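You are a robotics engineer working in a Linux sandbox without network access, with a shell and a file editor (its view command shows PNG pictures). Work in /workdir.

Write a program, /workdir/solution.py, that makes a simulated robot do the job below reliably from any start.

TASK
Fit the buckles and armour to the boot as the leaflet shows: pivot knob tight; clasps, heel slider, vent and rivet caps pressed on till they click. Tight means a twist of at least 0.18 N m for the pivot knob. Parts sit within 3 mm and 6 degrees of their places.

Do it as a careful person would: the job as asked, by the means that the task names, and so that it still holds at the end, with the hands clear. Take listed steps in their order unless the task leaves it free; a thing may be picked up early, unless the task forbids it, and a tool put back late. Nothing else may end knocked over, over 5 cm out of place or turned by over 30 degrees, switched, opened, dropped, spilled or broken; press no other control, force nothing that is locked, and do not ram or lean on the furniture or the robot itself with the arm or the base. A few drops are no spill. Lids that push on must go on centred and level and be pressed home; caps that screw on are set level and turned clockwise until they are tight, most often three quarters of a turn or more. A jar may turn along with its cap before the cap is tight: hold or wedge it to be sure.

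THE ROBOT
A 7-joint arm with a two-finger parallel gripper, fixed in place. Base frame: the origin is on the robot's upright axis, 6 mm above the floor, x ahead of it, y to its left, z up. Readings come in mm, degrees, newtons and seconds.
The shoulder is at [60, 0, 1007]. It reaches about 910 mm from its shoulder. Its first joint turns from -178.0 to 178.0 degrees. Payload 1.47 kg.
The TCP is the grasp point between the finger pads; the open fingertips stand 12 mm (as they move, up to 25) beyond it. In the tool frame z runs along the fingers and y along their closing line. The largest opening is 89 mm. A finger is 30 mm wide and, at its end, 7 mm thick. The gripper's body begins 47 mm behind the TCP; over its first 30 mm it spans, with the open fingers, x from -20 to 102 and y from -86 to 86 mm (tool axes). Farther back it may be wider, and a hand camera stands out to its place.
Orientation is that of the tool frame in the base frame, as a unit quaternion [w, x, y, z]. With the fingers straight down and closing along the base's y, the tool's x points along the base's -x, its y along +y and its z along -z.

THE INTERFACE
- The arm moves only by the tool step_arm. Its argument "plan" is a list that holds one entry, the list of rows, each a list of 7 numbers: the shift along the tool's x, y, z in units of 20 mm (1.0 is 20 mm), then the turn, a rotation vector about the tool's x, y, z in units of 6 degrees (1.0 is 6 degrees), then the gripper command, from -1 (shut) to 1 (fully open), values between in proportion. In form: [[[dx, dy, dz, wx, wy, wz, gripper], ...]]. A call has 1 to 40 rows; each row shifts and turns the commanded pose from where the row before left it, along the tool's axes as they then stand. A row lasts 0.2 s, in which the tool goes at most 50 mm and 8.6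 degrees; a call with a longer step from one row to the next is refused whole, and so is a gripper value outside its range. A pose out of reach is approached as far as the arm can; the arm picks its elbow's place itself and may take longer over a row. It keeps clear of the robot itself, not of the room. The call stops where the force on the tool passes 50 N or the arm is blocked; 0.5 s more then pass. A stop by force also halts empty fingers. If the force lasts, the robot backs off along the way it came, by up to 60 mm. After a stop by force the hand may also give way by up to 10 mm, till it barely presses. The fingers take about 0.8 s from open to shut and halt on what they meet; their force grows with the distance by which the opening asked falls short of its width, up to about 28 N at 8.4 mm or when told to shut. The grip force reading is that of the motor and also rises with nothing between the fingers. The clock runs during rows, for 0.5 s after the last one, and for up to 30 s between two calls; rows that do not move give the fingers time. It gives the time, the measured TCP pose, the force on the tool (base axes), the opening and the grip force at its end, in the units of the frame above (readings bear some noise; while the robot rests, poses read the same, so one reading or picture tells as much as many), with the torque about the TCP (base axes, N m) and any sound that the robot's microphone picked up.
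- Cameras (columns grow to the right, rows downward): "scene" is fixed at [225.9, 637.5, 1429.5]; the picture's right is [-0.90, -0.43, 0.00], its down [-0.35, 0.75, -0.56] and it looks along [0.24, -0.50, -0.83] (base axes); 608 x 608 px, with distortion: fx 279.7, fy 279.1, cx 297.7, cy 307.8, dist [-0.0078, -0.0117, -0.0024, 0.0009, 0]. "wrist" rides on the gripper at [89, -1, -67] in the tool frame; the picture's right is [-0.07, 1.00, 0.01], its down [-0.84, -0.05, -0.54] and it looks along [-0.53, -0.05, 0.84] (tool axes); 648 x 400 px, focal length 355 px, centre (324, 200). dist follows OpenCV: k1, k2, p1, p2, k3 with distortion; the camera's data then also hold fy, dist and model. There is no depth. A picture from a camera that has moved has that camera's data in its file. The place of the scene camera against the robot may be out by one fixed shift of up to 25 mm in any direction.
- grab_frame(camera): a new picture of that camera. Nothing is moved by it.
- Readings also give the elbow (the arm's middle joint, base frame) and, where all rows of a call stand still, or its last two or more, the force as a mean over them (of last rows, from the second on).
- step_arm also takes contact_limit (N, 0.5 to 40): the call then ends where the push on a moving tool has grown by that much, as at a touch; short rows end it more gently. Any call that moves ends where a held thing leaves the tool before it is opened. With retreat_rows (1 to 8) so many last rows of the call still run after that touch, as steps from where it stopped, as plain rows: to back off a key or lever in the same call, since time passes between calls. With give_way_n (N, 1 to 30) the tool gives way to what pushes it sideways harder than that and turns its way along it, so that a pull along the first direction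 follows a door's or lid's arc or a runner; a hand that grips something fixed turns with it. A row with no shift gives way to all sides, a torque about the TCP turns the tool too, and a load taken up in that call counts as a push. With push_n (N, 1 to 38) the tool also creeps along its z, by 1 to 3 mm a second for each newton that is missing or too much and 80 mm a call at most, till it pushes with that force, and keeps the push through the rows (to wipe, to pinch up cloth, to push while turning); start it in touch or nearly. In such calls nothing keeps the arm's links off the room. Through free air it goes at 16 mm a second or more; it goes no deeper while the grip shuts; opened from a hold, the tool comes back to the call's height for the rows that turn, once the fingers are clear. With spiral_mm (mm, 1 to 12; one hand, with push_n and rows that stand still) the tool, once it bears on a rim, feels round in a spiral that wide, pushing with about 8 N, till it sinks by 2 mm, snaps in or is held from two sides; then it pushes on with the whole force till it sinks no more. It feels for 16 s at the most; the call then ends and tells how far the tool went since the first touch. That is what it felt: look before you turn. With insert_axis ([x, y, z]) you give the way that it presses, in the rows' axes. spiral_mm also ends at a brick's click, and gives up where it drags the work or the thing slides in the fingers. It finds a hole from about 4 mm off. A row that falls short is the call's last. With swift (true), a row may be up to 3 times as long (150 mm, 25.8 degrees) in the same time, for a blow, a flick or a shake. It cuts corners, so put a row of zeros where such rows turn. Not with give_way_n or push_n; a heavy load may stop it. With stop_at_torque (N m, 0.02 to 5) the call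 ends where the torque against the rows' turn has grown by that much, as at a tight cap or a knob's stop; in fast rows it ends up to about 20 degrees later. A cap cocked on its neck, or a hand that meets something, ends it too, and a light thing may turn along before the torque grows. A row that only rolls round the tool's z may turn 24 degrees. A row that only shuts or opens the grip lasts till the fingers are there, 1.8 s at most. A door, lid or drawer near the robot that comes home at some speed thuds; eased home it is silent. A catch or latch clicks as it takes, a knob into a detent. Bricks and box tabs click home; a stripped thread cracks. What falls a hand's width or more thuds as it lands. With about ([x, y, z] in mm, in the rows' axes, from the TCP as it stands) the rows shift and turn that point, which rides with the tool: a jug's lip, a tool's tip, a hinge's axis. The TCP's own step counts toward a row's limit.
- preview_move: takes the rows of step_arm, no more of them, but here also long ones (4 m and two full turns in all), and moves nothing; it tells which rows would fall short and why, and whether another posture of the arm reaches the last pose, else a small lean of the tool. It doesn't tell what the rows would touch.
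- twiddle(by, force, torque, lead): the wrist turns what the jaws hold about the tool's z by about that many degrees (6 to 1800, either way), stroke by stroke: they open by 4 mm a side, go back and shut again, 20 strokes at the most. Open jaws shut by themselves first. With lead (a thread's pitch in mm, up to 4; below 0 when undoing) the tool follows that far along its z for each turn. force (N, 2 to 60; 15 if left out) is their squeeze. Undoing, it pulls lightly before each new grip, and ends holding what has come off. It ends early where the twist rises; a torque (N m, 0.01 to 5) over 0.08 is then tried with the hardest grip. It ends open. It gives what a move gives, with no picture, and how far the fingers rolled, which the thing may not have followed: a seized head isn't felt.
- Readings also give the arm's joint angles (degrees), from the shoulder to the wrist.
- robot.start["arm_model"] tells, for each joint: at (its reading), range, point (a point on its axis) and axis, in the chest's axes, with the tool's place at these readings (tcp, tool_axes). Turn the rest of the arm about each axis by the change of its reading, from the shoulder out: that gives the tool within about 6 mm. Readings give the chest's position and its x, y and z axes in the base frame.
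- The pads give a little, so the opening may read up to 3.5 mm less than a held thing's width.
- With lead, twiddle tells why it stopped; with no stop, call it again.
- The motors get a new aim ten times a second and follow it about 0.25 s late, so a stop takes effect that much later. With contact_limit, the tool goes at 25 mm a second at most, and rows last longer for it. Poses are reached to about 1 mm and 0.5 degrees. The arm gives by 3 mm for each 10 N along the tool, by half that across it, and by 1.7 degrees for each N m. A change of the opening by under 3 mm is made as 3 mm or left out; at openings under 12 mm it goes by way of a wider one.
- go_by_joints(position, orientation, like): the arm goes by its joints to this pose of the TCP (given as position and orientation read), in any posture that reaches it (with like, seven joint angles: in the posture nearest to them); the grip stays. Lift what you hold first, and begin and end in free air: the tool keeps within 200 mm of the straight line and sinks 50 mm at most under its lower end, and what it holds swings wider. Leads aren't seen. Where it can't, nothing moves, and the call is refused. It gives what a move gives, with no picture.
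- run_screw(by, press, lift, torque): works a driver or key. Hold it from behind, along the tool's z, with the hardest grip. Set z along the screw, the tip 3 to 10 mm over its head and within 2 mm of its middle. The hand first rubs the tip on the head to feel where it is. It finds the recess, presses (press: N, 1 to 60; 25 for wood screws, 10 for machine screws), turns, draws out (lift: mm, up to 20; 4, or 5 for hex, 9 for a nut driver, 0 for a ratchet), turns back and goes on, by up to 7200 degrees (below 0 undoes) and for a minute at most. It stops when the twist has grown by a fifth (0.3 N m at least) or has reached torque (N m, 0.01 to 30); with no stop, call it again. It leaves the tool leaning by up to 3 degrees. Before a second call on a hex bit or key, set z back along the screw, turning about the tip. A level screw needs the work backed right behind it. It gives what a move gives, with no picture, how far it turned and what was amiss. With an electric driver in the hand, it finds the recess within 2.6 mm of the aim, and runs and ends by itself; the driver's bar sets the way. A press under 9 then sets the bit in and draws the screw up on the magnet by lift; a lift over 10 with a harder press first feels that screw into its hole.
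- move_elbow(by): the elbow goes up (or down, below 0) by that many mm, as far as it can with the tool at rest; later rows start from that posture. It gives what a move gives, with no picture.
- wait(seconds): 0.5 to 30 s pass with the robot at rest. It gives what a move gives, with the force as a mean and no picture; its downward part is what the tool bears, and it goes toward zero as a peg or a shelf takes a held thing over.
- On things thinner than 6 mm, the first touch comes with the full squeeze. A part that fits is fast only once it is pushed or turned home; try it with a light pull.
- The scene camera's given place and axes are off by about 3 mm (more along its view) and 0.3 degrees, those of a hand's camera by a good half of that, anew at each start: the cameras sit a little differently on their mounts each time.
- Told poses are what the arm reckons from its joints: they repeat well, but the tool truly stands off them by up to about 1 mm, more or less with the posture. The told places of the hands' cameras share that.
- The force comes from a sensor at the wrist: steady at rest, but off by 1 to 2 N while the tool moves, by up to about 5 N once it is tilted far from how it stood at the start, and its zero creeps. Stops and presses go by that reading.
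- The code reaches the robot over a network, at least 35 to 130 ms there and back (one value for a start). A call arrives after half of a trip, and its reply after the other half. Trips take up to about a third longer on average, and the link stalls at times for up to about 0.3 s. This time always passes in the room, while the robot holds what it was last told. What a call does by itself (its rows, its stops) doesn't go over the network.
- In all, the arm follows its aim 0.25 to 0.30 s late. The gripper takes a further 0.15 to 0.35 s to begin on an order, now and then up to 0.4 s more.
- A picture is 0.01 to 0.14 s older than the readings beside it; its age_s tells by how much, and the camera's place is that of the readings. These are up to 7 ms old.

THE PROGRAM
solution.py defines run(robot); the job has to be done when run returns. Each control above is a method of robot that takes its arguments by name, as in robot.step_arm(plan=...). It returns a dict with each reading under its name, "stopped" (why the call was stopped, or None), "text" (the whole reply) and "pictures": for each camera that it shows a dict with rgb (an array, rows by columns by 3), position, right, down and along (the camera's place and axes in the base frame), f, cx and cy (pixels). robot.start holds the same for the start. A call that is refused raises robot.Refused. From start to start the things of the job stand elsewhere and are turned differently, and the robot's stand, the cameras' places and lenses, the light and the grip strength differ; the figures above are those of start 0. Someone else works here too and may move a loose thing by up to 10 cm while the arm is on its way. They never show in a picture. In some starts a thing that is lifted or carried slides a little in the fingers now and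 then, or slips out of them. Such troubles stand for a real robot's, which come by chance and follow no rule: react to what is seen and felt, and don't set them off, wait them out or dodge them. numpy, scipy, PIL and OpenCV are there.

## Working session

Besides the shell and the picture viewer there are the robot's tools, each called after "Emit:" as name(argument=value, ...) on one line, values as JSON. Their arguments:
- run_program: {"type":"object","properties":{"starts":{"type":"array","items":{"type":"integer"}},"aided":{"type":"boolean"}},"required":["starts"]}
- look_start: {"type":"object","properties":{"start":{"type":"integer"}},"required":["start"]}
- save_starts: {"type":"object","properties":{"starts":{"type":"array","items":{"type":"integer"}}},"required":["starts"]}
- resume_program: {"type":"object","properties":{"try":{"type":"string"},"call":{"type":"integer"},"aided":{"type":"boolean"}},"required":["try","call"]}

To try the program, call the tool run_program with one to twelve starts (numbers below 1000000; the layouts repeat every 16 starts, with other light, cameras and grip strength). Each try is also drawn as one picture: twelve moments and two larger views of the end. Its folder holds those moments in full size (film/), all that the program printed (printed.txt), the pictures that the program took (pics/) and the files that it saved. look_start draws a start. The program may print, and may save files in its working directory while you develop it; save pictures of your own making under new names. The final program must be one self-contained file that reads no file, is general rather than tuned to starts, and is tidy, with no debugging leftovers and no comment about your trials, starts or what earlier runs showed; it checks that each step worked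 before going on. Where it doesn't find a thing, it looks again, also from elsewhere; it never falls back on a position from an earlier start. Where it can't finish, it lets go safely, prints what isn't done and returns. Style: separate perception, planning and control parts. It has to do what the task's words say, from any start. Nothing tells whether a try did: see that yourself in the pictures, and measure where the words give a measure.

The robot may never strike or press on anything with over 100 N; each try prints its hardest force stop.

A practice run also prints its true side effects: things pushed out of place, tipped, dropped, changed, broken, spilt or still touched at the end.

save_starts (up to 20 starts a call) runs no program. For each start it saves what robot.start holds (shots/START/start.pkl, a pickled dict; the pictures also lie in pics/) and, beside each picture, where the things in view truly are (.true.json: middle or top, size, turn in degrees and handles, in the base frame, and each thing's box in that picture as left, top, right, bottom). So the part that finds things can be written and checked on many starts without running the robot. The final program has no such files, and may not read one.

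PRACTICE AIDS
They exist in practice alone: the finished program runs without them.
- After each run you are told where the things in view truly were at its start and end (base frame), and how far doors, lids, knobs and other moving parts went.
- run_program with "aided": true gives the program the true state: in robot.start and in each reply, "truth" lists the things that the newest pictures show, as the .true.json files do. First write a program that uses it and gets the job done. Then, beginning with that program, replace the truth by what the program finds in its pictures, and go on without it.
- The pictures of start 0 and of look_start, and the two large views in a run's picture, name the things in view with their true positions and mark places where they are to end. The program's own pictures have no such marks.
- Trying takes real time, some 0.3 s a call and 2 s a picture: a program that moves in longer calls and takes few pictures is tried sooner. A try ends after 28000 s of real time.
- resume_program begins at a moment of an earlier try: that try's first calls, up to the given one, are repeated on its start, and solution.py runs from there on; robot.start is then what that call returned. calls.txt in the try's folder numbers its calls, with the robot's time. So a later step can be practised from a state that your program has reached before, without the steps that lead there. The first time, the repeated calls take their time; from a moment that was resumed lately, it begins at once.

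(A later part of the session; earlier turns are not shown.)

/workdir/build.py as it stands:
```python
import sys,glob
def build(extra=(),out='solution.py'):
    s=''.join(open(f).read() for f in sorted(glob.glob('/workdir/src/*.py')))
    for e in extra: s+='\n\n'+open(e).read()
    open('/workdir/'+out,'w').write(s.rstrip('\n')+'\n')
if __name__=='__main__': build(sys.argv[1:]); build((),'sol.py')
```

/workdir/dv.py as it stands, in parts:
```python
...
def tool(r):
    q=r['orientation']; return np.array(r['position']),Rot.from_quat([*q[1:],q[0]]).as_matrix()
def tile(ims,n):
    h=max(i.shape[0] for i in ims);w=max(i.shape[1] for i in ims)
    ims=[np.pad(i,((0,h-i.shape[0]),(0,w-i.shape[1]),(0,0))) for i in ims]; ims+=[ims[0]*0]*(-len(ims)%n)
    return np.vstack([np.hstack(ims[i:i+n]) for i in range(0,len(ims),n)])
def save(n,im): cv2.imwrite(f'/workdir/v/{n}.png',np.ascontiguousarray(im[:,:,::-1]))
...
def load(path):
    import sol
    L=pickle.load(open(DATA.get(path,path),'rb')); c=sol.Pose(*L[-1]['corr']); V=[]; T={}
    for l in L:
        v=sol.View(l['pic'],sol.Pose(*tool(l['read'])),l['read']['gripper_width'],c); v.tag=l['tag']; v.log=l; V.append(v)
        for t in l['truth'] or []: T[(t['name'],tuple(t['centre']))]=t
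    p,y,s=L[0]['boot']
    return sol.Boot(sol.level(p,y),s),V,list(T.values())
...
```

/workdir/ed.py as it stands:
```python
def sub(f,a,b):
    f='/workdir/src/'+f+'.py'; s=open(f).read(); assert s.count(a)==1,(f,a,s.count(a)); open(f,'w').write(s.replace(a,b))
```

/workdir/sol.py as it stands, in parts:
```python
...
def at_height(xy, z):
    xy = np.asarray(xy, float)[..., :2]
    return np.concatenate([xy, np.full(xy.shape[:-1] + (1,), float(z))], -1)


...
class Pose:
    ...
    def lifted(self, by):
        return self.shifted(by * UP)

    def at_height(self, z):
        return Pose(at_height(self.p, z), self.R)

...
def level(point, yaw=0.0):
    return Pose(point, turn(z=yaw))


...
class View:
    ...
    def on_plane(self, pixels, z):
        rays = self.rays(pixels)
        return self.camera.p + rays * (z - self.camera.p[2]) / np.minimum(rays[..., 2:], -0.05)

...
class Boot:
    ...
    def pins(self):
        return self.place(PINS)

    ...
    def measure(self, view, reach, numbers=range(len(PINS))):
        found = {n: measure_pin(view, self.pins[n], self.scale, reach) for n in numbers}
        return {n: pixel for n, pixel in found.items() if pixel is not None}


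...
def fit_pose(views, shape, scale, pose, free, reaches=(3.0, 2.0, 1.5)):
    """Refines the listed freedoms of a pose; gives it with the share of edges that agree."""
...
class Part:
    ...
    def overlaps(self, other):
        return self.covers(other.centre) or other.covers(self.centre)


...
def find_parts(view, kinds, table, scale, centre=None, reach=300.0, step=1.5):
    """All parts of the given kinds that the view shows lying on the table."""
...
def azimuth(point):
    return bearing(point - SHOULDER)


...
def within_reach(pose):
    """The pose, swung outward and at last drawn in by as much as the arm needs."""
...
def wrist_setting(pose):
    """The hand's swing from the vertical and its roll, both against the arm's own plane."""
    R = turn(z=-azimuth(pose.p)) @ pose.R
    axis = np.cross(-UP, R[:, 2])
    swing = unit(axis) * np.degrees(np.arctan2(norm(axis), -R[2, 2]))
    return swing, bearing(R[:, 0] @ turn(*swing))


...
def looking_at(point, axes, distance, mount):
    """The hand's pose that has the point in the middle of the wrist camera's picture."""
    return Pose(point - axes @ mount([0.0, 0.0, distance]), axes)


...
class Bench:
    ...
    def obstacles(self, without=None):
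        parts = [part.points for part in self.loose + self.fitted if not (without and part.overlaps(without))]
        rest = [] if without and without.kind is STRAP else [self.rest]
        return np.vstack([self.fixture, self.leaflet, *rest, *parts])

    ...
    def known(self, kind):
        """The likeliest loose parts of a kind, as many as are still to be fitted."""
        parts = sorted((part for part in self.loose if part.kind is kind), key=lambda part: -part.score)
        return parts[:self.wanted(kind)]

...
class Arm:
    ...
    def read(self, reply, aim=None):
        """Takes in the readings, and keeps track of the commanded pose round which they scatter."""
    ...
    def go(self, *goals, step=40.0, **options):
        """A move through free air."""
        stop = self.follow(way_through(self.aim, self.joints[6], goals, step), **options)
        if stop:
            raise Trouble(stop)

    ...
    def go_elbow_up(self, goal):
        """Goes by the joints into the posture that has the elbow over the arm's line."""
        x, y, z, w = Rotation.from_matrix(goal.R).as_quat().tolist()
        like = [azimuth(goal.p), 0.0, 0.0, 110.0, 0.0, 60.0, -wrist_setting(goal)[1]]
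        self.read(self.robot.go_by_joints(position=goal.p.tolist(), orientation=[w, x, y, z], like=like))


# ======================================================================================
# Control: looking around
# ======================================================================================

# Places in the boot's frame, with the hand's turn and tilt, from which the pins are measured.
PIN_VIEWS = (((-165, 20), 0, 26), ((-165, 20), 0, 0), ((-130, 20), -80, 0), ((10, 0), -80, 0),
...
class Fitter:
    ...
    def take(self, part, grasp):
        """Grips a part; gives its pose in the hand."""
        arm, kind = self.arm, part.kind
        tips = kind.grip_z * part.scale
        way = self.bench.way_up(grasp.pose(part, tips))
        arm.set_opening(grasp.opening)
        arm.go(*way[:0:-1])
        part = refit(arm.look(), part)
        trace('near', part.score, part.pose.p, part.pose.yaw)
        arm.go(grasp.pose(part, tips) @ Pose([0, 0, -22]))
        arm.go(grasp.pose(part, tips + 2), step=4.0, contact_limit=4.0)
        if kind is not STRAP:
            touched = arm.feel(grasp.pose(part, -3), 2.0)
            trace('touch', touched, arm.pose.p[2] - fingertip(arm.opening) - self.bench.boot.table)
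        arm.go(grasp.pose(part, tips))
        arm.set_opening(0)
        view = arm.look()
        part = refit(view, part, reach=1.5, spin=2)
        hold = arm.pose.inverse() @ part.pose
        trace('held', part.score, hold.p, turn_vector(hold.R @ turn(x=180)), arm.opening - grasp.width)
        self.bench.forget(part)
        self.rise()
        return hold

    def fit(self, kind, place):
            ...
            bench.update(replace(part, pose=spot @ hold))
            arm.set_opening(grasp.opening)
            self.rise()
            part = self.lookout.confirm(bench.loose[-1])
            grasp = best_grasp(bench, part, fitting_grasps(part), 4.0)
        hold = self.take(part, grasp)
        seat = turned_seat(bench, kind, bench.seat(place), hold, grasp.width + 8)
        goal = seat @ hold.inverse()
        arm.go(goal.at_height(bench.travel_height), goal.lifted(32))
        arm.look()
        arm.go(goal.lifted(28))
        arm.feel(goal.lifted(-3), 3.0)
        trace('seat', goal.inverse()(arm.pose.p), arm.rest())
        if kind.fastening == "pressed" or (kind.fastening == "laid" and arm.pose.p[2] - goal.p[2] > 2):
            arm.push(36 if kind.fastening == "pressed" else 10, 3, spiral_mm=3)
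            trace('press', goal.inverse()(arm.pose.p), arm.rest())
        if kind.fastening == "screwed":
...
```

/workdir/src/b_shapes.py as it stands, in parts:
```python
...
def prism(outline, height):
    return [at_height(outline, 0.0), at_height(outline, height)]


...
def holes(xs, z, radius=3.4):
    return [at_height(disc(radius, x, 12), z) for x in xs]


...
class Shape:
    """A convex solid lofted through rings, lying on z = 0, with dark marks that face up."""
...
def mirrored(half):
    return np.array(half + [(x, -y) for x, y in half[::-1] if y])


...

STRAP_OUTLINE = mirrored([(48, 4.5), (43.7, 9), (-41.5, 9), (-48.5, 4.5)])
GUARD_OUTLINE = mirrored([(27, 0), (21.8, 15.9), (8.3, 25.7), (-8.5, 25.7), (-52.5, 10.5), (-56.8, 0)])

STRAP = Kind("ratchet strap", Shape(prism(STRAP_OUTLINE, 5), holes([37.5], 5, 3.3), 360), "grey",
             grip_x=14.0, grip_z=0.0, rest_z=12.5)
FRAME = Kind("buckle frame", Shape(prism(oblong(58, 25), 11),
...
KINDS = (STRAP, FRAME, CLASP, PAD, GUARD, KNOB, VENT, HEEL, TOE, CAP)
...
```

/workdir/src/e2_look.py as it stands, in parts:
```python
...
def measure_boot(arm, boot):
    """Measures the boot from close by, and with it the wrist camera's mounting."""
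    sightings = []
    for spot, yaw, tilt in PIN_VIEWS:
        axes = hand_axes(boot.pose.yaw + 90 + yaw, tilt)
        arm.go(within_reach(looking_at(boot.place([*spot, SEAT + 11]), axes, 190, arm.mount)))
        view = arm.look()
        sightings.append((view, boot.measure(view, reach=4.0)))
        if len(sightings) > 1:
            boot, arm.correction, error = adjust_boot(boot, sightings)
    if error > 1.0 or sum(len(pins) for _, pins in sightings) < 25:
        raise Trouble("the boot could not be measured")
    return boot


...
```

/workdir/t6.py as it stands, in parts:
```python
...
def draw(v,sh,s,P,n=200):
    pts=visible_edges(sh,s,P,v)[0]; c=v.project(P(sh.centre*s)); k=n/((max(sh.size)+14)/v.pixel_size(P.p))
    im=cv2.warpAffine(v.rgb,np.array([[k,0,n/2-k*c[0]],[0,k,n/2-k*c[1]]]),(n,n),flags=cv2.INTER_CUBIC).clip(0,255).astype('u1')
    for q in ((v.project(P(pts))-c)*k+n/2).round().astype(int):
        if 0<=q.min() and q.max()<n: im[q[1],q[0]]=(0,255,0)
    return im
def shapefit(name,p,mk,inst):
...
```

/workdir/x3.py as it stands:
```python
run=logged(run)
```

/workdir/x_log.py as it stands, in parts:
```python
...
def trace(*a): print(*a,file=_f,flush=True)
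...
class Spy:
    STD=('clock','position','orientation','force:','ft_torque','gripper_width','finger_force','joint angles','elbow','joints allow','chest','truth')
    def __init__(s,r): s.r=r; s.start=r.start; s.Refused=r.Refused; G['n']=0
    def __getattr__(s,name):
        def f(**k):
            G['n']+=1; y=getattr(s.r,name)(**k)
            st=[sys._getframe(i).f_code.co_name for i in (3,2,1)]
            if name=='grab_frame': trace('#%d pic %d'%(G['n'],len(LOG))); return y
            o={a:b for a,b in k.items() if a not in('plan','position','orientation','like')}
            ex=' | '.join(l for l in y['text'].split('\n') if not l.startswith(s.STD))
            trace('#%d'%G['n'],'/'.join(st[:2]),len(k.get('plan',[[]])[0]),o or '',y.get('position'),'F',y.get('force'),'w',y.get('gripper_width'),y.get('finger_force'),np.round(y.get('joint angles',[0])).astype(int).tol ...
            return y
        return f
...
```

Emit:
run_program(starts=[0], aided=true)

```text
start 0: the program crashed; ended at 202 s after 122 calls; force stops 0; side effects: none; picture: runs/010_start0/film.png
truly, at the start (base frame, mm): ratchet strap middle [82.0, 511.0, 748.0], turned -14.0 degrees; buckle frame middle [691.0, -10.0, 740.0], turned -32.0 degrees; ratchet strap middle [132.0, 499.0, 748.0], turned -14.0 degrees; buckle frame middle [238.0, 607.0, 740.0], turned -50.0 degrees; ratchet strap middle [181.0, 486.0, 748.0], turned -14.0 degrees; buckle frame middle [278.0, 544.0, 740.0], turned -45.0 degrees; ankle pad middle [602.0, 40.0, 738.0], turned -40.0 degrees; ankle guard middle [628.0, 128.0, 739.0], turned -54.0 degrees; toe slider middle [165.0, 642.0, 740.0], turned -23.0 degrees; buckle clasp middle [199.0, 412.0, 742.0], turned -47.0 degrees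; buckle clasp middle [294.0, 412.0, 742.0], turned -20.0 degrees; buckle clasp middle [707.0, 139.0, 742.0], turned -55.0 degrees; pivot knob middle [591.0, -80.0, 741.0], turned -60.0 degrees; heel slider middle [742.0, 314.0, 741.0], turned -71.0 degrees; air vent middle [378.0, 228.0, 740.0], turned -76.0 degrees; rivet cap middle [572.0, -5.0, 740.0], turned -45.0 degrees
truly, at the end (base frame, mm): ratchet strap middle [314.0, 306.0, 737.0], turned 8.0 degrees; buckle frame middle [691.0, -10.0, 740.0], turned -32.0 degrees; ratchet strap middle [303.0, 297.0, 741.0], turned -15.0 degrees; buckle frame middle [238.0, 607.0, 740.0], turned -50.0 degrees; ratchet strap middle [410.0, 404.0, 856.0], turned -46.0 degrees; buckle frame middle [278.0, 544.0, 740.0], turned -45.0 degrees; ankle pad middle [602.0, 40.0, 738.0], turned -40.0 degrees; ankle guard middle [628.0, 128.0, 739.0], turned -54.0 degrees; toe slider middle [165.0, 642.0, 740.0], turned -23.0 degrees; buckle clasp middle [199.0, 412.0, 742.0], turned -47.0 degrees; buckle clasp middle [294.0, 412.0, 742.0], turned -20.0 degrees; buckle clasp middle [707.0, 139.0, 742.0], turned -55.0 degrees; pivot knob middle [591.0, -80.0, 741.0], turned -60.0 degrees; heel slider middle [742.0, 314.0, 741.0], turned -71.0 degrees; air vent middle [378.0, 228.0, 740.0], turned -76.0 degrees; strap rest middle [138.0, 498.0, 740.0], turned -15.0 degrees
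Traceback (most recent call last):
  File "solution.py", line 1503, in f
    try: run(Spy(robot))
         ~~~^^^^^^^^^^^^
  File "solution.py", line 1466, in run
    fitter.fit(kind, place)
    ~~~~~~~~~~^^^^^^^^^^^^^
  File "solution.py", line 1434, in fit
    hold = self.take(part, grasp)
  File "solution.py", line 1398, in take
    way = self.bench.way_up(grasp.pose(part, tips))
                            ^^^^^^^^^^
AttributeError: 'NoneType' object has no attribute 'pose'
```

```bash
cd /workdir && sed -n '/=====/,$p' runs/010_start0/trace.txt | cut -c1-260; cat > vw.py <<'E'
import sys
from dv import *
L=pickle.load(open(glob.glob(f'runs/{sys.argv[1]}*/log.pkl')[0] if '_' not in sys.argv[1] else f'runs/{sys.argv[1].replace("_","_start")}/log.pkl','rb'))
ims=[]
for a in sys.argv[2:]:
    im=L[int(a)]['pic']['rgb'].astype('u1').copy(); cv2.putText(im,a,(4,16),0,.6,(0,255,0)); ims.append(im)
save('a',tile(ims,2 if len(ims)<5 else 3))
E
python3 vw.py 010 23 24 25 26 27 31
```

```text
===== ratchet strap
#46 look_at/go 17  [94.0, 472.5, 930.4] F [-0.3, 0.1, -0.4] w 88.8 0.0 [41, -9, 45, 136, 12, 35, -10] 
#47 pic 22
move Grasp(yaw=np.float64(0.0), along=0.0, width=np.float64(17.43943146352795), spare=8.0, tilt=0, lean=np.float64(0.0), doubt=np.float64(0.024221432588233265))
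#48 take/set_opening 1  [93.0, 472.5, 930.1] F [-0.4, 0.0, -0.1] w 25.1 0.1 [41, -9, 45, 136, 12, 35, -10] mean force: [-0.19, -0.01, -0.31]
#49 take/go 8  [81.9, 511.3, 814.8] F [-0.4, 0.0, -0.3] w 25.1 0.1 [48, 26, 42, 117, -25, 45, 29] 
#50 pic 23
near 0.7183250871685066 [ 82.17 511.84 745.63] 75.69004408053138
#51 take/go 1  [82.1, 511.6, 792.4] F [-0.5, 0.1, 0.2] w 25.1 0.2 [49, 29, 40, 118, -27, 43, 31] 
#52 take/go 5 {'contact_limit': 4.0} [81.8, 511.2, 772.1] F [0.0, 0.2, 0.0] w 25.1 0.1 [51, 32, 38, 118, -30, 40, 32] 
#53 take/go 1  [81.5, 511.1, 770.2] F [-0.2, 0.2, -0.2] w 25.1 0.2 [51, 32, 38, 118, -30, 40, 32] 
#54 take/set_opening 1  [81.5, 511.2, 770.3] F [-0.3, 0.2, 0.0] w 17.5 27.8 [51, 32, 38, 118, -30, 40, 32] mean force: [-0.26, 0.15, -0.12]
#55 pic 24
held 0.5609968984719375 [ 1.17 -0.13 24.67] [-0.   -0.    0.12] 0.06056853647205074
#56 rise/go 6  [82.1, 511.7, 931.2] F [-0.3, -0.1, -0.6] w 17.5 28.1 [43, 14, 48, 111, -12, 60, 21] 
#57 fit/go 15  [313.2, 305.2, 763.2] F [-0.1, -0.1, -0.5] w 17.5 27.5 [22, 12, 27, 144, -12, 26, -39] 
#58 fit/feel 8 {'contact_limit': 3.0} [313.2, 305.0, 759.4] F [-0.4, -0.5, 0.5] w 17.5 28.0 [22, 12, 26, 144, -13, 26, -39] stopped in row 6: the force on the tool changed by as much as was asked; the commanded pose now lies on the row's line, as far along as 
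#59 fit/set_opening 1  [313.2, 304.9, 759.3] F [0.1, 0.0, -0.3] w 25.1 0.0 [22, 12, 26, 144, -13, 26, -39] mean force: [-0.11, -0.07, -0.12]
#60 rise/go 7  [313.0, 304.9, 931.1] F [-0.1, -0.1, -0.4] w 25.1 0.0 [21, -13, 28, 135, 7, 56, -54] 
#61 look_at/go 8  [317.2, 290.5, 930.8] F [0.0, 0.1, 0.1] w 25.1 0.1 [16, -22, 31, 144, 16, 48, -15] 
#62 pic 25
#63 take/set_opening 1  [317.1, 290.6, 930.6] F [-0.1, -0.1, -0.1] w 35.3 0.1 [16, -22, 31, 144, 16, 48, -15] mean force: [-0.1, 0.06, -0.31]
#64 take/go 23  [313.3, 318.3, 815.8] F [0.0, 0.0, -0.3] w 35.3 0.0 [-21, 11, 71, 141, -17, 37, 146] 
#65 pic 26
near 0.2150264895581206 [312.82 303.3  745.63] 98.60430898119768
#66 take/go 1  [310.8, 316.1, 792.6] F [0.3, 0.3, -0.2] w 35.3 0.0 [-14, 15, 63, 142, -24, 34, 151] 
#67 take/go 5 {'contact_limit': 4.0} [310.5, 316.4, 772.3] F [0.0, 0.4, -0.3] w 35.3 0.1 [-8, 19, 57, 141, -31, 32, 155] 
#68 take/go 1  [310.8, 316.2, 770.8] F [-0.2, 0.1, -0.4] w 35.3 0.1 [-8, 19, 56, 141, -31, 32, 156] 
#69 take/set_opening 1  [310.8, 316.2, 770.8] F [-0.2, 0.1, -0.1] w 0.0 22.4 [-8, 19, 56, 141, -31, 32, 156] mean force: [-0.09, 0.17, -0.21]
#70 pic 27
held 0.3980786733894806 [14.89 -0.01 25.13] [  -0.25   -0.02 -179.65] -17.43943146352795
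#71 rise/go 6  [311.1, 316.8, 931.2] F [0.1, 0.1, -0.6] w 0.0 21.6 [-13, -22, 61, 133, 22, 60, 115] 
#72 fit/go 40  [382.0, 448.0, 931.0] F [-0.4, 0.1, -0.3] w 0.0 22.1 [-2, 40, 73, 98, -40, 73, -137] 
#73 fit/go 2  [383.4, 451.5, 909.3] F [-0.3, 0.0, -0.3] w 0.0 21.5 [-1, 42, 72, 99, -42, 71, -142] 
#74 pic 28
#75 fit/go 1  [384.0, 451.4, 904.1] F [-0.1, -0.1, -0.2] w 0.0 22.2 [-1, 42, 72, 100, -43, 70, -142] 
#76 fit/feel 31 {'contact_limit': 3.0} [384.5, 451.9, 877.1] F [-0.1, -0.2, 0.2] w 0.0 21.8 [-1, 45, 70, 101, -46, 68, -141] stopped in row 30: the force on the tool changed by as much as was asked; the commanded pose now lies on the row's line, as far along a
#77 run/fit 0 {'seconds': 0.5} [384.6, 451.9, 877.1] F [-0.1, 0.0, 0.0] w 0.0 22.1 [-1, 45, 70, 101, -46, 68, -141] mean force: [-0.05, -0.17, -0.11]
seat [-0.32 -0.11 -0.21] [-0.1  0.   0. ]
#78 pic 29
#79 fit/set_opening 1  [384.4, 452.2, 877.9] F [-0.7, 0.8, 1.3] w 24.8 0.1 [-1, 45, 70, 101, -46, 68, -141] mean force: [-0.52, 0.31, 0.75]
#80 fit/go 2  [384.4, 451.8, 922.4] F [0.2, -0.1, -0.3] w 24.8 0.1 [-2, 42, 73, 98, -42, 73, -143] 
#81 pic 30
#82 rise/go 1  [384.5, 451.6, 922.0] F [0.1, -0.1, -0.6] w 24.8 0.1 [-2, 42, 73, 98, -42, 73, -143] mean force: [0.02, -0.05, -0.45]
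===== ratchet strap
#83 look_at/go 22  [183.8, 444.6, 930.4] F [0.3, -0.2, -0.1] w 24.8 0.1 [-50, 15, 125, 138, -21, 37, 14] 
#84 pic 31
#85 take/set_opening 1  [183.9, 444.8, 930.4] F [0.1, 0.0, 0.1] w 36.0 0.1 [-50, 15, 125, 138, -21, 37, 14] mean force: [0.07, -0.15, -0.12]
#86 take/go 7  [184.3, 499.4, 814.5] F [-0.5, -0.2, -0.5] w 36.0 0.1 [-57, -31, 129, 116, 32, 48, -22] 
#87 pic 32
near 0.7193974485736641 [181.46 486.63 745.63] 75.6406944081577
#88 take/go 1  [184.6, 499.0, 792.0] F [-0.1, -0.2, 0.1] w 36.0 0.1 [-59, -34, 132, 116, 35, 46, -23] 
#89 take/go 5 {'contact_limit': 4.0} [184.7, 499.9, 772.8] F [0.0, 0.3, -0.2] w 36.0 0.0 [-62, -34, 136, 116, 35, 43, -23] 
#90 take/go 1  [184.9, 499.6, 770.4] F [0.1, 0.1, -0.2] w 36.0 0.1 [-63, -35, 136, 116, 35, 43, -24] 
#91 take/set_opening 1  [184.7, 499.8, 770.9] F [0.0, 0.7, 1.6] w 17.5 28.3 [-63, -35, 136, 116, 35, 43, -24] mean force: [-0.08, 0.19, 0.91]
#92 pic 33
held 0.4907525478449764 [-14.19  -0.4   25.25] [ 0.07 -0.09  0.38] 0.06056853647205074
#93 rise/go 6  [184.2, 499.5, 930.6] F [0.1, -0.2, -0.1] w 17.5 27.4 [-52, -18, 122, 110, 17, 61, -12] 
#94 fit/go 8  [420.2, 414.3, 908.3] F [-0.2, 0.1, 0.3] w 17.5 28.2 [-81, -31, 120, 102, 30, 64, -15] 
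#95 pic 34
#96 fit/go 1  [419.2, 413.7, 904.1] F [0.1, 0.1, 0.0] w 17.5 28.1 [-81, -32, 120, 103, 30, 64, -15] 
#97 fit/feel 31 {'contact_limit': 3.0} [419.8, 414.4, 880.8] F [1.2, 1.2, -0.6] w 17.5 27.7 [-82, -34, 122, 104, 32, 61, -17] stopped in row 26: the force on the tool changed by as much as was asked; the commanded pose now lies on the row's line, as far along 
#98 run/fit 0 {'seconds': 0.5} [419.8, 414.4, 881.0] F [2.9, 2.3, -2.6] w 17.5 27.6 [-82, -34, 121, 104, 32, 61, -17] mean force: [2.24, 1.77, -1.92]
seat [ 0.65 -0.11 -3.81] [ 2.9  2.3 -2.6]
#99 run/fit 3 {'push_n': 10, 'spiral_mm': 3} [420.0, 414.3, 878.4] F [0.2, 0.1, 0.2] w 17.5 28.1 [-81, -34, 121, 104, 34, 61, -17] mean force: [-1.42, 0.05, 7.6] | the tool went since the first touch: [0.1, -0.1, 0.1] | stopped in row 3: it sank and bears agai
#100 run/fit 0 {'seconds': 0.5} [420.1, 414.2, 878.4] F [-0.4, 0.5, 0.2] w 17.5 27.1 [-81, -34, 121, 104, 34, 61, -18] mean force: [-0.37, 0.41, 0.35]
press [ 0.72  0.09 -1.41] [-0.4  0.5  0.2]
#101 pic 35
#102 fit/set_opening 1  [420.1, 414.2, 878.4] F [-0.2, 0.5, -0.2] w 25.1 0.0 [-81, -34, 121, 104, 34, 61, -18] mean force: [-0.27, 0.19, -0.08]
#103 fit/go 2  [419.8, 414.5, 923.4] F [-0.1, 0.0, -0.2] w 25.1 0.1 [-79, -31, 117, 101, 31, 67, -15] 
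#104 pic 36
truth [ 0.76 -0.91  1.86] -89.65541357229179
#105 rise/go 1  [420.1, 414.4, 923.1] F [-0.2, 0.2, 0.0] w 25.1 0.1 [-79, -31, 117, 101, 31, 67, -15] mean force: [-0.26, -0.08, -0.14]
===== ratchet strap
#106 look_at/go 8  [138.9, 458.9, 930.4] F [-0.2, 0.0, -0.4] w 25.1 0.1 [-37, 16, 118, 136, -23, 38, 15] 
#107 pic 37
move Grasp(yaw=np.float64(0.0), along=0.0, width=np.float64(17.43943146352795), spare=16.0, tilt=22, lean=np.float64(0.0), doubt=np.float64(2.2242214325882332))
#108 take/set_opening 1  [139.4, 459.1, 930.5] F [-0.2, -0.2, -0.2] w 33.3 0.1 [-37, 17, 118, 136, -23, 38, 15] mean force: [-0.21, 0.01, -0.17]
#109 take/go 6  [135.1, 482.7, 816.7] F [-0.1, 0.0, 0.1] w 33.3 0.1 [-52, -14, 139, 142, 31, 8, -16] 
#110 pic 38
near 0.6908284045080385 [137.53 497.82 745.63] 75.43011488776716
#111 take/go 1  [135.4, 491.2, 795.4] F [-0.1, 0.0, 0.2] w 33.3 0.2 [-62, -18, 149, 139, 40, 5, -23] 
#112 take/go 6 {'contact_limit': 4.0} [138.0, 498.9, 775.8] F [-0.2, 0.2, 0.0] w 33.3 0.1 [-68, -22, 157, 136, 45, 3, -28] 
#113 take/go 1  [138.3, 498.9, 774.0] F [0.2, -0.2, -0.6] w 33.3 0.2 [-69, -22, 158, 136, 46, 3, -29] 
#114 take/set_opening 1  [138.1, 498.5, 774.8] F [0.0, 0.4, 0.0] w 17.5 27.4 [-71, -22, 159, 136, 47, 2, -30] mean force: [-0.13, 0.02, -0.05]
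#115 pic 39
held 0.6565249562933685 [-11.52  -0.24  26.81] [ -0.23 -22.17  -0.05] 0.06056853647205074
#116 rise/go 6  [133.0, 481.3, 930.9] F [0.2, 0.1, -0.2] w 17.5 27.9 [-34, 14, 116, 137, -29, 30, 28] 
#117 fit/go 14  [303.9, 298.2, 768.1] F [-0.6, -0.3, 3.8] w 17.5 28.2 [-36, 30, 66, 151, -88, 10, 34] 
#118 fit/feel 8 {'contact_limit': 3.0} [304.1, 298.3, 768.1] F [-0.1, -0.1, 0.7] w 17.5 28.0 [-36, 30, 66, 151, -87, 10, 34] stopped in row 3: the force on the tool changed by as much as was asked; the commanded pose now lies on the row's line, as far along as
#119 fit/set_opening 1  [304.1, 298.3, 768.1] F [0.0, 0.1, 0.0] w 32.7 0.1 [-36, 30, 66, 151, -87, 10, 34] mean force: [-0.07, 0.01, 0.06]
#120 rise/go 7  [299.6, 280.1, 931.5] F [0.0, -0.3, -0.1] w 32.7 0.1 [-78, 53, 122, 155, -49, 47, 6] 
#121 look_at/go 6  [306.0, 278.7, 931.0] F [-0.3, -0.1, -0.2] w 33.3 0.0 [-73, 38, 126, 145, -38, 57, 27] 
#122 pic 40
```

View /workdir/v/a.png

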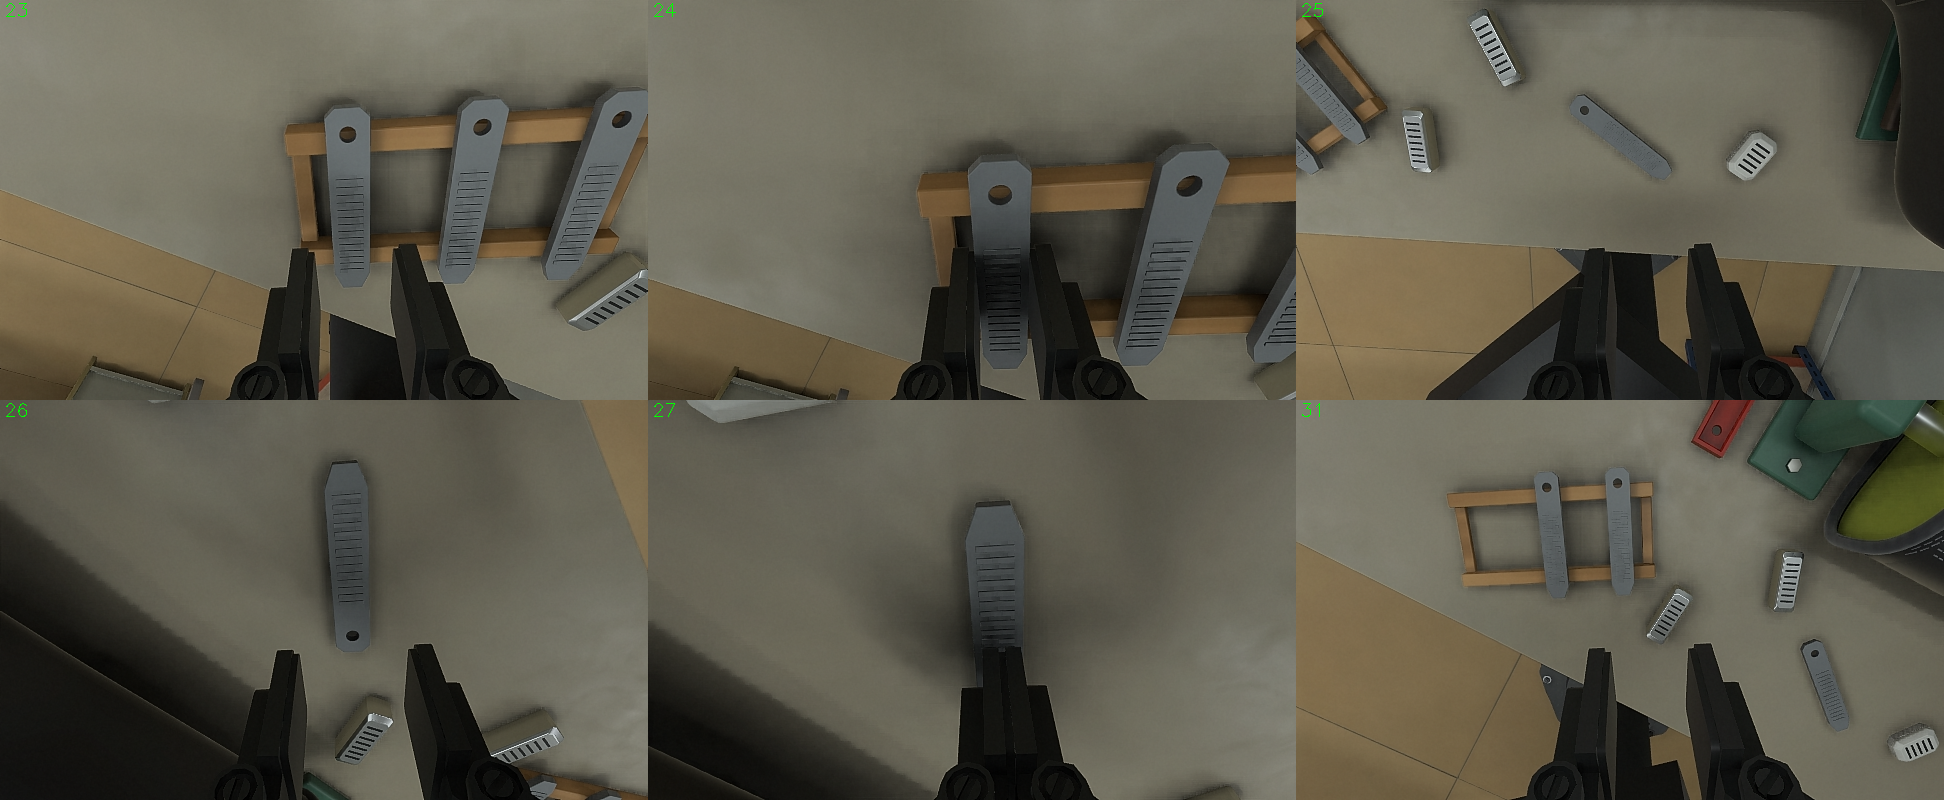

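```bash
cd /workdir && grep -E '^#(58|99) ' runs/010_start0/trace.txt | cut -c100-; cat > t13.py <<'E'
from t6 import *
b,V,T=load('runs/010_start0/log.pkl')
for p in find_parts(V[22],KINDS,b.table,b.scale,np.array([82,511,740.]),150): print(p.kind.name,p.score,p.centre)
mk=lambda p:Shape(prism(mirrored([(p[0],p[1]),(p[2],p[3]),(p[4],p[3]),(p[5],p[6])]),p[7]),holes([p[8]],p[7],p[9]),360)
I=[[[V[k] for k in ks],b.scale,level([*xy,b.table+12*b.scale],75.6)] for ks,xy in (((22,23,24),(82.2,511.8)),((31,32,33),(181.5,486.6)))]
p=[48.5,4.5,43,9,-37,-48.5,5,4.5,38,3.4]
for _ in range(2): p=shapefit('s',p,mk,I)
print([fit_pose(i[0],mk(p),b.scale,i[2],[0,1,2,5])[0].p for i in I])
save('a',tile([draw(V[k],mk(p),b.scale,I[0][2],600) for k in (23,24)]+[cv2.resize(V[k].rgb[80:380,200:500].astype('u1'),None,fx=2,fy=2,interpolation=2) for k in (34,35,36)],3))
E
python3 t13.py
```

```text
, 26, 144, -13, 26, -39] stopped in row 6: the force on the tool changed by as much as was asked; the commanded pose now lies on the row's line, as far along as the tool got
81, -34, 121, 104, 34, 61, -17] mean force: [-1.42, 0.05, 7.6] | the tool went since the first touch: [0.1, -0.1, 0.1] | stopped in row 3: it sank and bears again, or is held from two sides; the commanded pose is now the measured one
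ratchet strap 0.9035278568241376 [ 81.82 511.2  748.05]
ratchet strap 0.8759243814482183 [180.63 485.92 748.05]
ratchet strap 0.8603595108666587 [131.14 498.52 748.05]
buckle clasp 0.6750294440715119 [199.13 411.21 741.27]
ratchet strap 0.3561557791707304 [ 68.86 530.61 748.05]
s [ 48.88   4.88  43.87   9.   -36.62 -47.87   5.     4.87  38.     3.4 ] 0.69
s [ 48.88   5.13  43.99   9.   -36.75 -47.87   5.12   4.62  38.     3.4 ] 0.7
[array([ 81.84, 510.79, 745.09]), array([181.15, 485.67, 745.67])]
```

View /workdir/v/a.png

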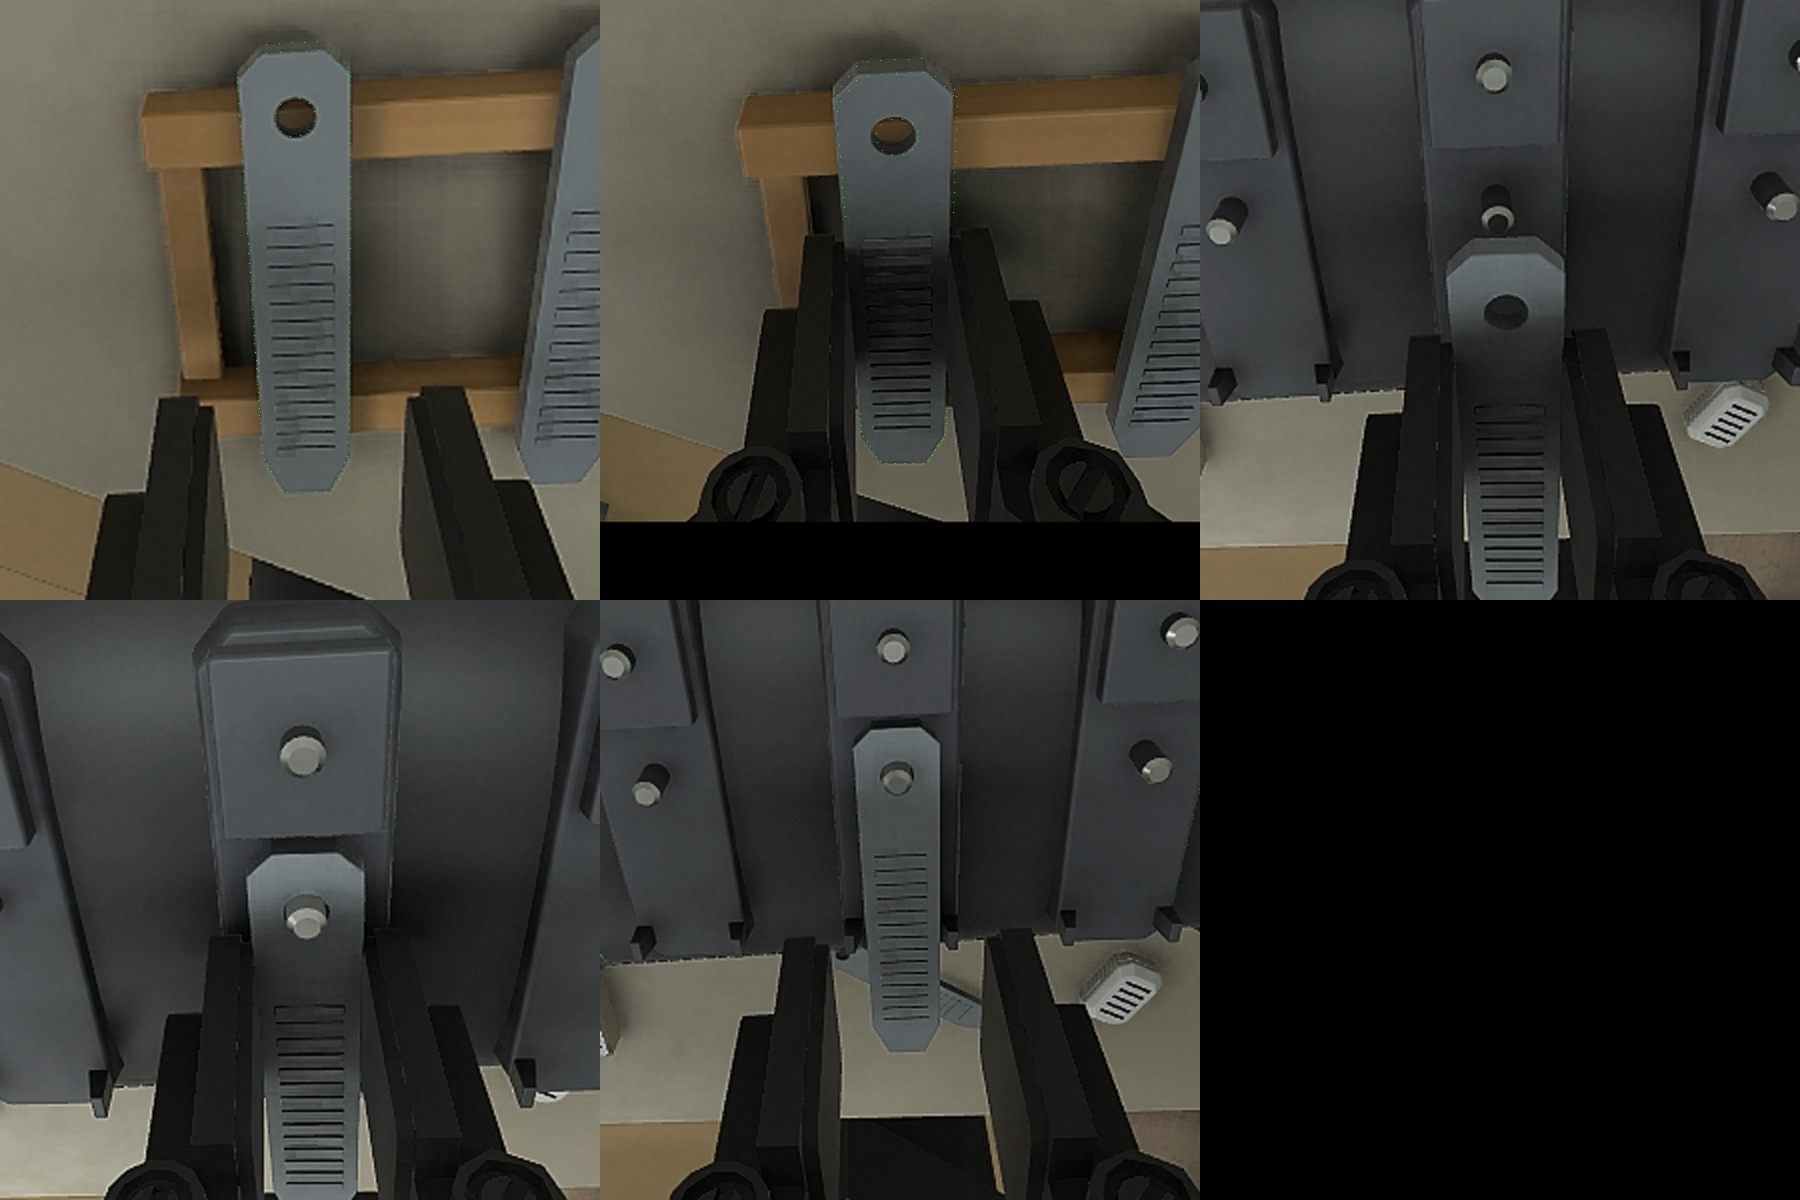

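```bash
cd /workdir && python3 - <<'E'
from ed import sub
sub('b_shapes','mirrored([(48, 4.5), (43.7, 9), (-41.5, 9), (-48.5, 4.5)])','mirrored([(49, 5), (44, 9), (-37, 9), (-48, 5)])')
sub('b_shapes','holes([37.5], 5, 3.3)','holes([38], 5, 3.4)')
sub('b_shapes','rest_z=12.5','rest_z=11.6')
sub('b_shapes','grip_z=0.0','grip_z=0.8')
sub('d_plan','''        parts = [part.points for part in self.loose + self.fitted if not (without and part.overlaps(without))]
''','''        parts = [part for part in self.loose if part.score > 0.55 or part in self.known(part.kind)]
        parts = [part.points for part in parts + self.fitted if not (without and part.overlaps(without))]
''')
sub('e1_arm','''        like = [azimuth(goal.p), 0.0, 0.0, 110.0, 0.0, 60.0, -wrist_setting(goal)[1]]
        self.read(self.robot.go_by_joints(position=goal.p.tolist(), orientation=[w, x, y, z], like=like))
''','''        like = [azimuth(goal.p), 0.0, 0.0, 110.0, 0.0, 60.0, -wrist_setting(goal)[1]]
        self.read(self.robot.go_by_joints(position=goal.p.tolist(), orientation=[w, x, y, z], like=like), goal)

    def travel(self, goal):
        """A move high over the table, which ends with the elbow up."""
        self.go(goal)
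        if abs(self.joints[2]) > 12:
            self.go_elbow_up(goal)
''')
import re
s=open('src/e2_look.py').read().replace('arm.go(','arm.travel('); open('src/e2_look.py','w').write(s)
sub('e3_job','''        arm.go(*way[:0:-1])''','''        arm.travel(way[-1])
        arm.go(*way[:0:-1])''')
sub('e3_job','''        arm.go(goal.at_height(bench.travel_height), goal.lifted(32))''','''        arm.travel(goal.at_height(bench.travel_height))
        arm.go(goal.lifted(32))''')
sub('e2_look','arm.travel(within_reach(looking_at(boot.place','arm.go(within_reach(looking_at(boot.place')
s=open('x_log.py').read().replace("'chest','truth')","'chest','truth','mean force')").replace("            trace('#%d'%G['n'],","            ex=ex.replace('the force on the tool changed by as much as was asked','touch').split('; the commanded')[0]+(' | '+ex.split('| ')[-1] if '; the commanded' in ex and '; the commanded' not in ex.split('| ')[-1] else '')\n            trace('#%d'%G['n'],"); open('x_log.py','w').write(s)
E
python3 build.py x_log.py x3.py
```

```text
(no output)
```

Emit:
run_program(starts=[0], aided=true)

```text
start 0: the program crashed; ended at 162 s after 101 calls; force stops 0; side effects: none; picture: runs/011_start0/film.png
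truly, at the start (base frame, mm): ratchet strap middle [82.0, 511.0, 748.0], turned -14.0 degrees; buckle frame middle [691.0, -10.0, 740.0], turned -32.0 degrees; ratchet strap middle [132.0, 499.0, 748.0], turned -14.0 degrees; buckle frame middle [238.0, 607.0, 740.0], turned -50.0 degrees; ratchet strap middle [181.0, 486.0, 748.0], turned -14.0 degrees; buckle frame middle [278.0, 544.0, 740.0], turned -45.0 degrees; ankle pad middle [602.0, 40.0, 738.0], turned -40.0 degrees; ankle guard middle [628.0, 128.0, 739.0], turned -54.0 degrees; toe slider middle [165.0, 642.0, 740.0], turned -23.0 degrees; buckle clasp middle [199.0, 412.0, 742.0], turned -47.0 degrees; buckle clasp middle [294.0, 412.0, 742.0], turned -20.0 degrees; buckle clasp middle [707.0, 139.0, 742.0], turned -55.0 degrees; pivot knob middle [591.0, -80.0, 741.0], turned -60.0 degrees; heel slider middle [742.0, 314.0, 741.0], turned -71.0 degrees; air vent middle [378.0, 228.0, 740.0], turned -76.0 degrees; rivet cap middle [572.0, -5.0, 740.0], turned -45.0 degrees
truly, at the end (base frame, mm): ratchet strap middle [410.0, 405.0, 856.0], turned -47.0 degrees; ratchet strap middle [132.0, 499.0, 748.0], turned -14.0 degrees; buckle frame middle [238.0, 607.0, 740.0], turned -50.0 degrees; ratchet strap middle [374.0, 442.0, 856.0], turned -47.0 degrees; buckle frame middle [278.0, 544.0, 740.0], turned -45.0 degrees; toe slider middle [165.0, 642.0, 740.0], turned -23.0 degrees; buckle clasp middle [199.0, 412.0, 742.0], turned -47.0 degrees; buckle clasp middle [294.0, 412.0, 742.0], turned -20.0 degrees; heel slider middle [742.0, 314.0, 741.0], turned -71.0 degrees; air vent middle [378.0, 228.0, 740.0], turned -76.0 degrees; leaflet middle [483.0, 624.0, 864.0], turned -36.0 degrees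; strap rest middle [132.0, 499.0, 740.0], turned -14.0 degrees
Traceback (most recent call last):
  File "solution.py", line 1513, in f
    try: run(Spy(robot))
         ~~~^^^^^^^^^^^^
  File "solution.py", line 1475, in run
    fitter.fit(kind, place)
    ~~~~~~~~~~^^^^^^^^^^^^^
  File "solution.py", line 1459, in fit
    arm.go(arm.aim.lifted(45))
    ~~~~~~^^^^^^^^^^^^^^^^^^^^
  File "solution.py", line 1214, in go
    raise Trouble(stop)
<run_path>.Trouble: the arm fell short
```

```bash
cd /workdir && sed -n '/=====/,$p' runs/011_start0/trace.txt | grep -E '^[^#]|spiral|lead|sound' | cut -c1-330
```

```text
===== ratchet strap
near 0.8984796688964326 [181.09 484.86 745.  ] 75.57516125543765
held 0.785500070296472 [-13.42  -0.    25.7 ] [-0.16  0.02 -0.16] 0.027790167531570376
seat [ 0.25 -0.07 -8.14] [0.  0.1 0.2]
#70 run/fit 3 {'push_n': 10, 'spiral_mm': 3} [382.8, 450.2, 878.2] F [0.1, 0.9, 0.1] w 17.5 27.7 [61, 21, -7, 104, 3, 54, 9] the tool went since the first touch: [-0.4, -0.9, -7.6] | stopped in row 3: it sank and bears again, or is held from two sides
press [-0.73  0.12 -0.34] [-0.2  0.3  0. ]
truth [ 0.18 -0.1   1.41] -90.59860123634348
===== ratchet strap
near 0.8960650121729848 [ 81.94 510.14 745.  ] 75.61896390952737
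held 0.8044481416873361 [-12.98   0.02  25.97] [ 0.23 -0.11  0.05] 0.027790167531570376
seat [ 0.04  0.15 -7.34] [-0.3 -0.7 -0.8]
#97 run/fit 3 {'push_n': 10, 'spiral_mm': 3} [418.6, 413.7, 878.3] F [-7.6, -7.2, 9.4] w 17.2 28.2 [47, 20, 2, 106, -1, 54, 7] the tool went since the first touch: [0.1, 0.2, 0.1]
press [ 0.52  0.04 -0.14] [-7.4 -7.4  9.5]
```

```bash
cd /workdir && sed -n '/=====/,$p' runs/011_start0/trace.txt | tail -32| cut -c1-200; cat > t13.py <<'E'
from t6 import *
b,V,T=load('runs/011_start0/log.pkl'); ims=[]
for i,v in enumerate(V):
    if v.tag.endswith('fit'):
        m=b.measure(v,2.5); print(i,v.tag,v.tool.p[2],{n:((v.on_plane(p,b.pins[n,2])-b.pins[n])@v.tool.R)[:2].round(2).tolist() for n,p in m.items()})
        ims.append(cv2.resize(v.rgb[150:350,250:450].astype('u1'),None,fx=2.5,fy=2.5,interpolation=2))
save('a',tile(ims,3))
E
python3 t13.py; grep boot\  runs/011_start0/trace.txt
```

```text
truth [ 0.18 -0.1   1.41] -90.59860123634348
#76 rise/go 1  [383.7, 450.2, 923.0] F [-0.2, 0.1, -0.2] w 25.1 0.1 [60, 18, -7, 101, 3, 61, 10] 
===== ratchet strap
#77 travel/go 9  [93.0, 473.2, 931.5] F [-0.2, 0.0, -0.3] w 25.1 0.1 [74, -7, 11, 136, 3, 35, -4] 
#78 pic 28
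#79 take/set_opening 1  [93.5, 473.3, 931.6] F [-0.2, -0.1, -0.1] w 35.3 0.1 [74, -7, 11, 136, 3, 35, -4] 
#80 travel/go 4  [85.8, 524.1, 931.6] F [-0.2, 0.3, -0.4] w 35.3 0.1 [75, 13, 13, 108, -3, 60, 14] 
#81 take/travel 0  [86.0, 524.0, 931.5] F [-0.3, 0.1, -0.3] w 35.3 0.1 [84, 12, 3, 108, -1, 60, 12] 
#82 take/go 5  [85.6, 524.3, 816.1] F [0.0, 0.2, -0.3] w 35.3 0.0 [83, 22, 4, 115, -2, 43, 13] 
#83 pic 29
near 0.8960650121729848 [ 81.94 510.14 745.  ] 75.61896390952737
#84 take/go 1  [85.3, 523.1, 793.1] F [-0.3, 0.1, -0.4] w 35.3 0.0 [83, 24, 4, 116, -2, 40, 13] 
#85 take/go 6 {'contact_limit': 4.0} [85.8, 523.3, 773.2] F [-0.3, -0.3, -0.2] w 35.3 0.0 [85, 27, 2, 116, -1, 38, 12] 
#86 take/go 1  [85.8, 523.1, 771.1] F [0.4, 0.4, -0.3] w 35.3 0.1 [85, 27, 2, 116, -2, 37, 13] 
#87 take/set_opening 1  [85.7, 522.9, 771.0] F [0.1, 0.2, -0.2] w 17.5 27.6 [85, 27, 2, 116, -2, 37, 13] 
#88 pic 30
held 0.8044481416873361 [-12.98   0.02  25.97] [ 0.23 -0.11  0.05] 0.027790167531570376
#89 rise/go 6  [84.9, 522.7, 931.3] F [-0.1, 0.3, -0.2] w 17.5 27.7 [84, 12, 4, 108, -1, 60, 13] 
#90 travel/go 9  [417.4, 414.0, 931.4] F [-0.3, 0.6, -0.4] w 17.5 27.8 [62, 17, -14, 102, 4, 61, 3] 
#91 fit/travel 0  [418.3, 413.6, 931.8] F [-0.1, -0.4, -0.2] w 17.5 28.2 [48, 16, 1, 102, 0, 62, 6] 
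#92 fit/go 1  [418.2, 413.3, 909.5] F [-0.2, -0.1, -0.4] w 17.5 28.3 [48, 18, 1, 104, -1, 58, 6] 
#93 pic 31
#94 fit/go 1  [418.5, 413.7, 906.8] F [0.2, 0.2, -0.4] w 17.5 27.9 [48, 18, 1, 104, -1, 58, 6] 
#95 fit/feel 32 {'contact_limit': 3.0} [418.3, 413.3, 885.5] F [-0.1, -0.5, -0.3] w 17.5 28.1 [48, 19, 1, 106, -1, 55, 6] stopped in row 24: touch
#96 run/fit 0 {'seconds': 0.5} [418.4, 413.3, 885.6] F [-0.3, -0.7, -0.8] w 17.5 27.5 [48, 19, 1, 106, -1, 55, 6] 
seat [ 0.04  0.15 -7.34] [-0.3 -0.7 -0.8]
#97 run/fit 3 {'push_n': 10, 'spiral_mm': 3} [418.6, 413.7, 878.3] F [-7.6, -7.2, 9.4] w 17.2 28.2 [47, 20, 2, 106, -1, 54, 7] the tool went since the first touch: [0.1, 0.2, 0.1]
#98 run/fit 0 {'seconds': 0.5} [418.6, 413.7, 878.3] F [-7.4, -7.4, 9.5] w 17.2 28.3 [47, 20, 2, 106, -1, 54, 7] 
press [ 0.52  0.04 -0.14] [-7.4 -7.4  9.5]
#99 pic 32
#100 fit/set_opening 1  [418.4, 413.7, 878.2] F [-0.4, 0.1, -0.3] w 25.1 0.0 [47, 20, 2, 106, -1, 54, 7] 
#101 fit/go 2  [420.7, 414.3, 919.4] F [-0.1, 0.0, -0.5] w 25.1 0.1 [47, 18, 2, 102, -1, 60, 7] 
#2 run/find_boot 0  [468.7, -100.0, 1036.9] F [-0.2, -0.1, -0.3] w 88.8 0.0 [-14, -19, 0, 128, 0, 62, 0] 
boot [536.25 304.43 733.74] -46.4 0.9707 [-2.12 -0.93  2.32] [-0.07 -0.04  0.16]Traceback (most recent call last):
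  File "/workdir/t13.py", line 7, in <module>
    save('a',tile(ims,3))
             ~~~~^^^^^^^
  File "/workdir/dv.py", line 13, in tile
    h=max(i.shape[0] for i in ims);w=max(i.shape[1] for i in ims)
ValueError: max() iterable argument is empty
```

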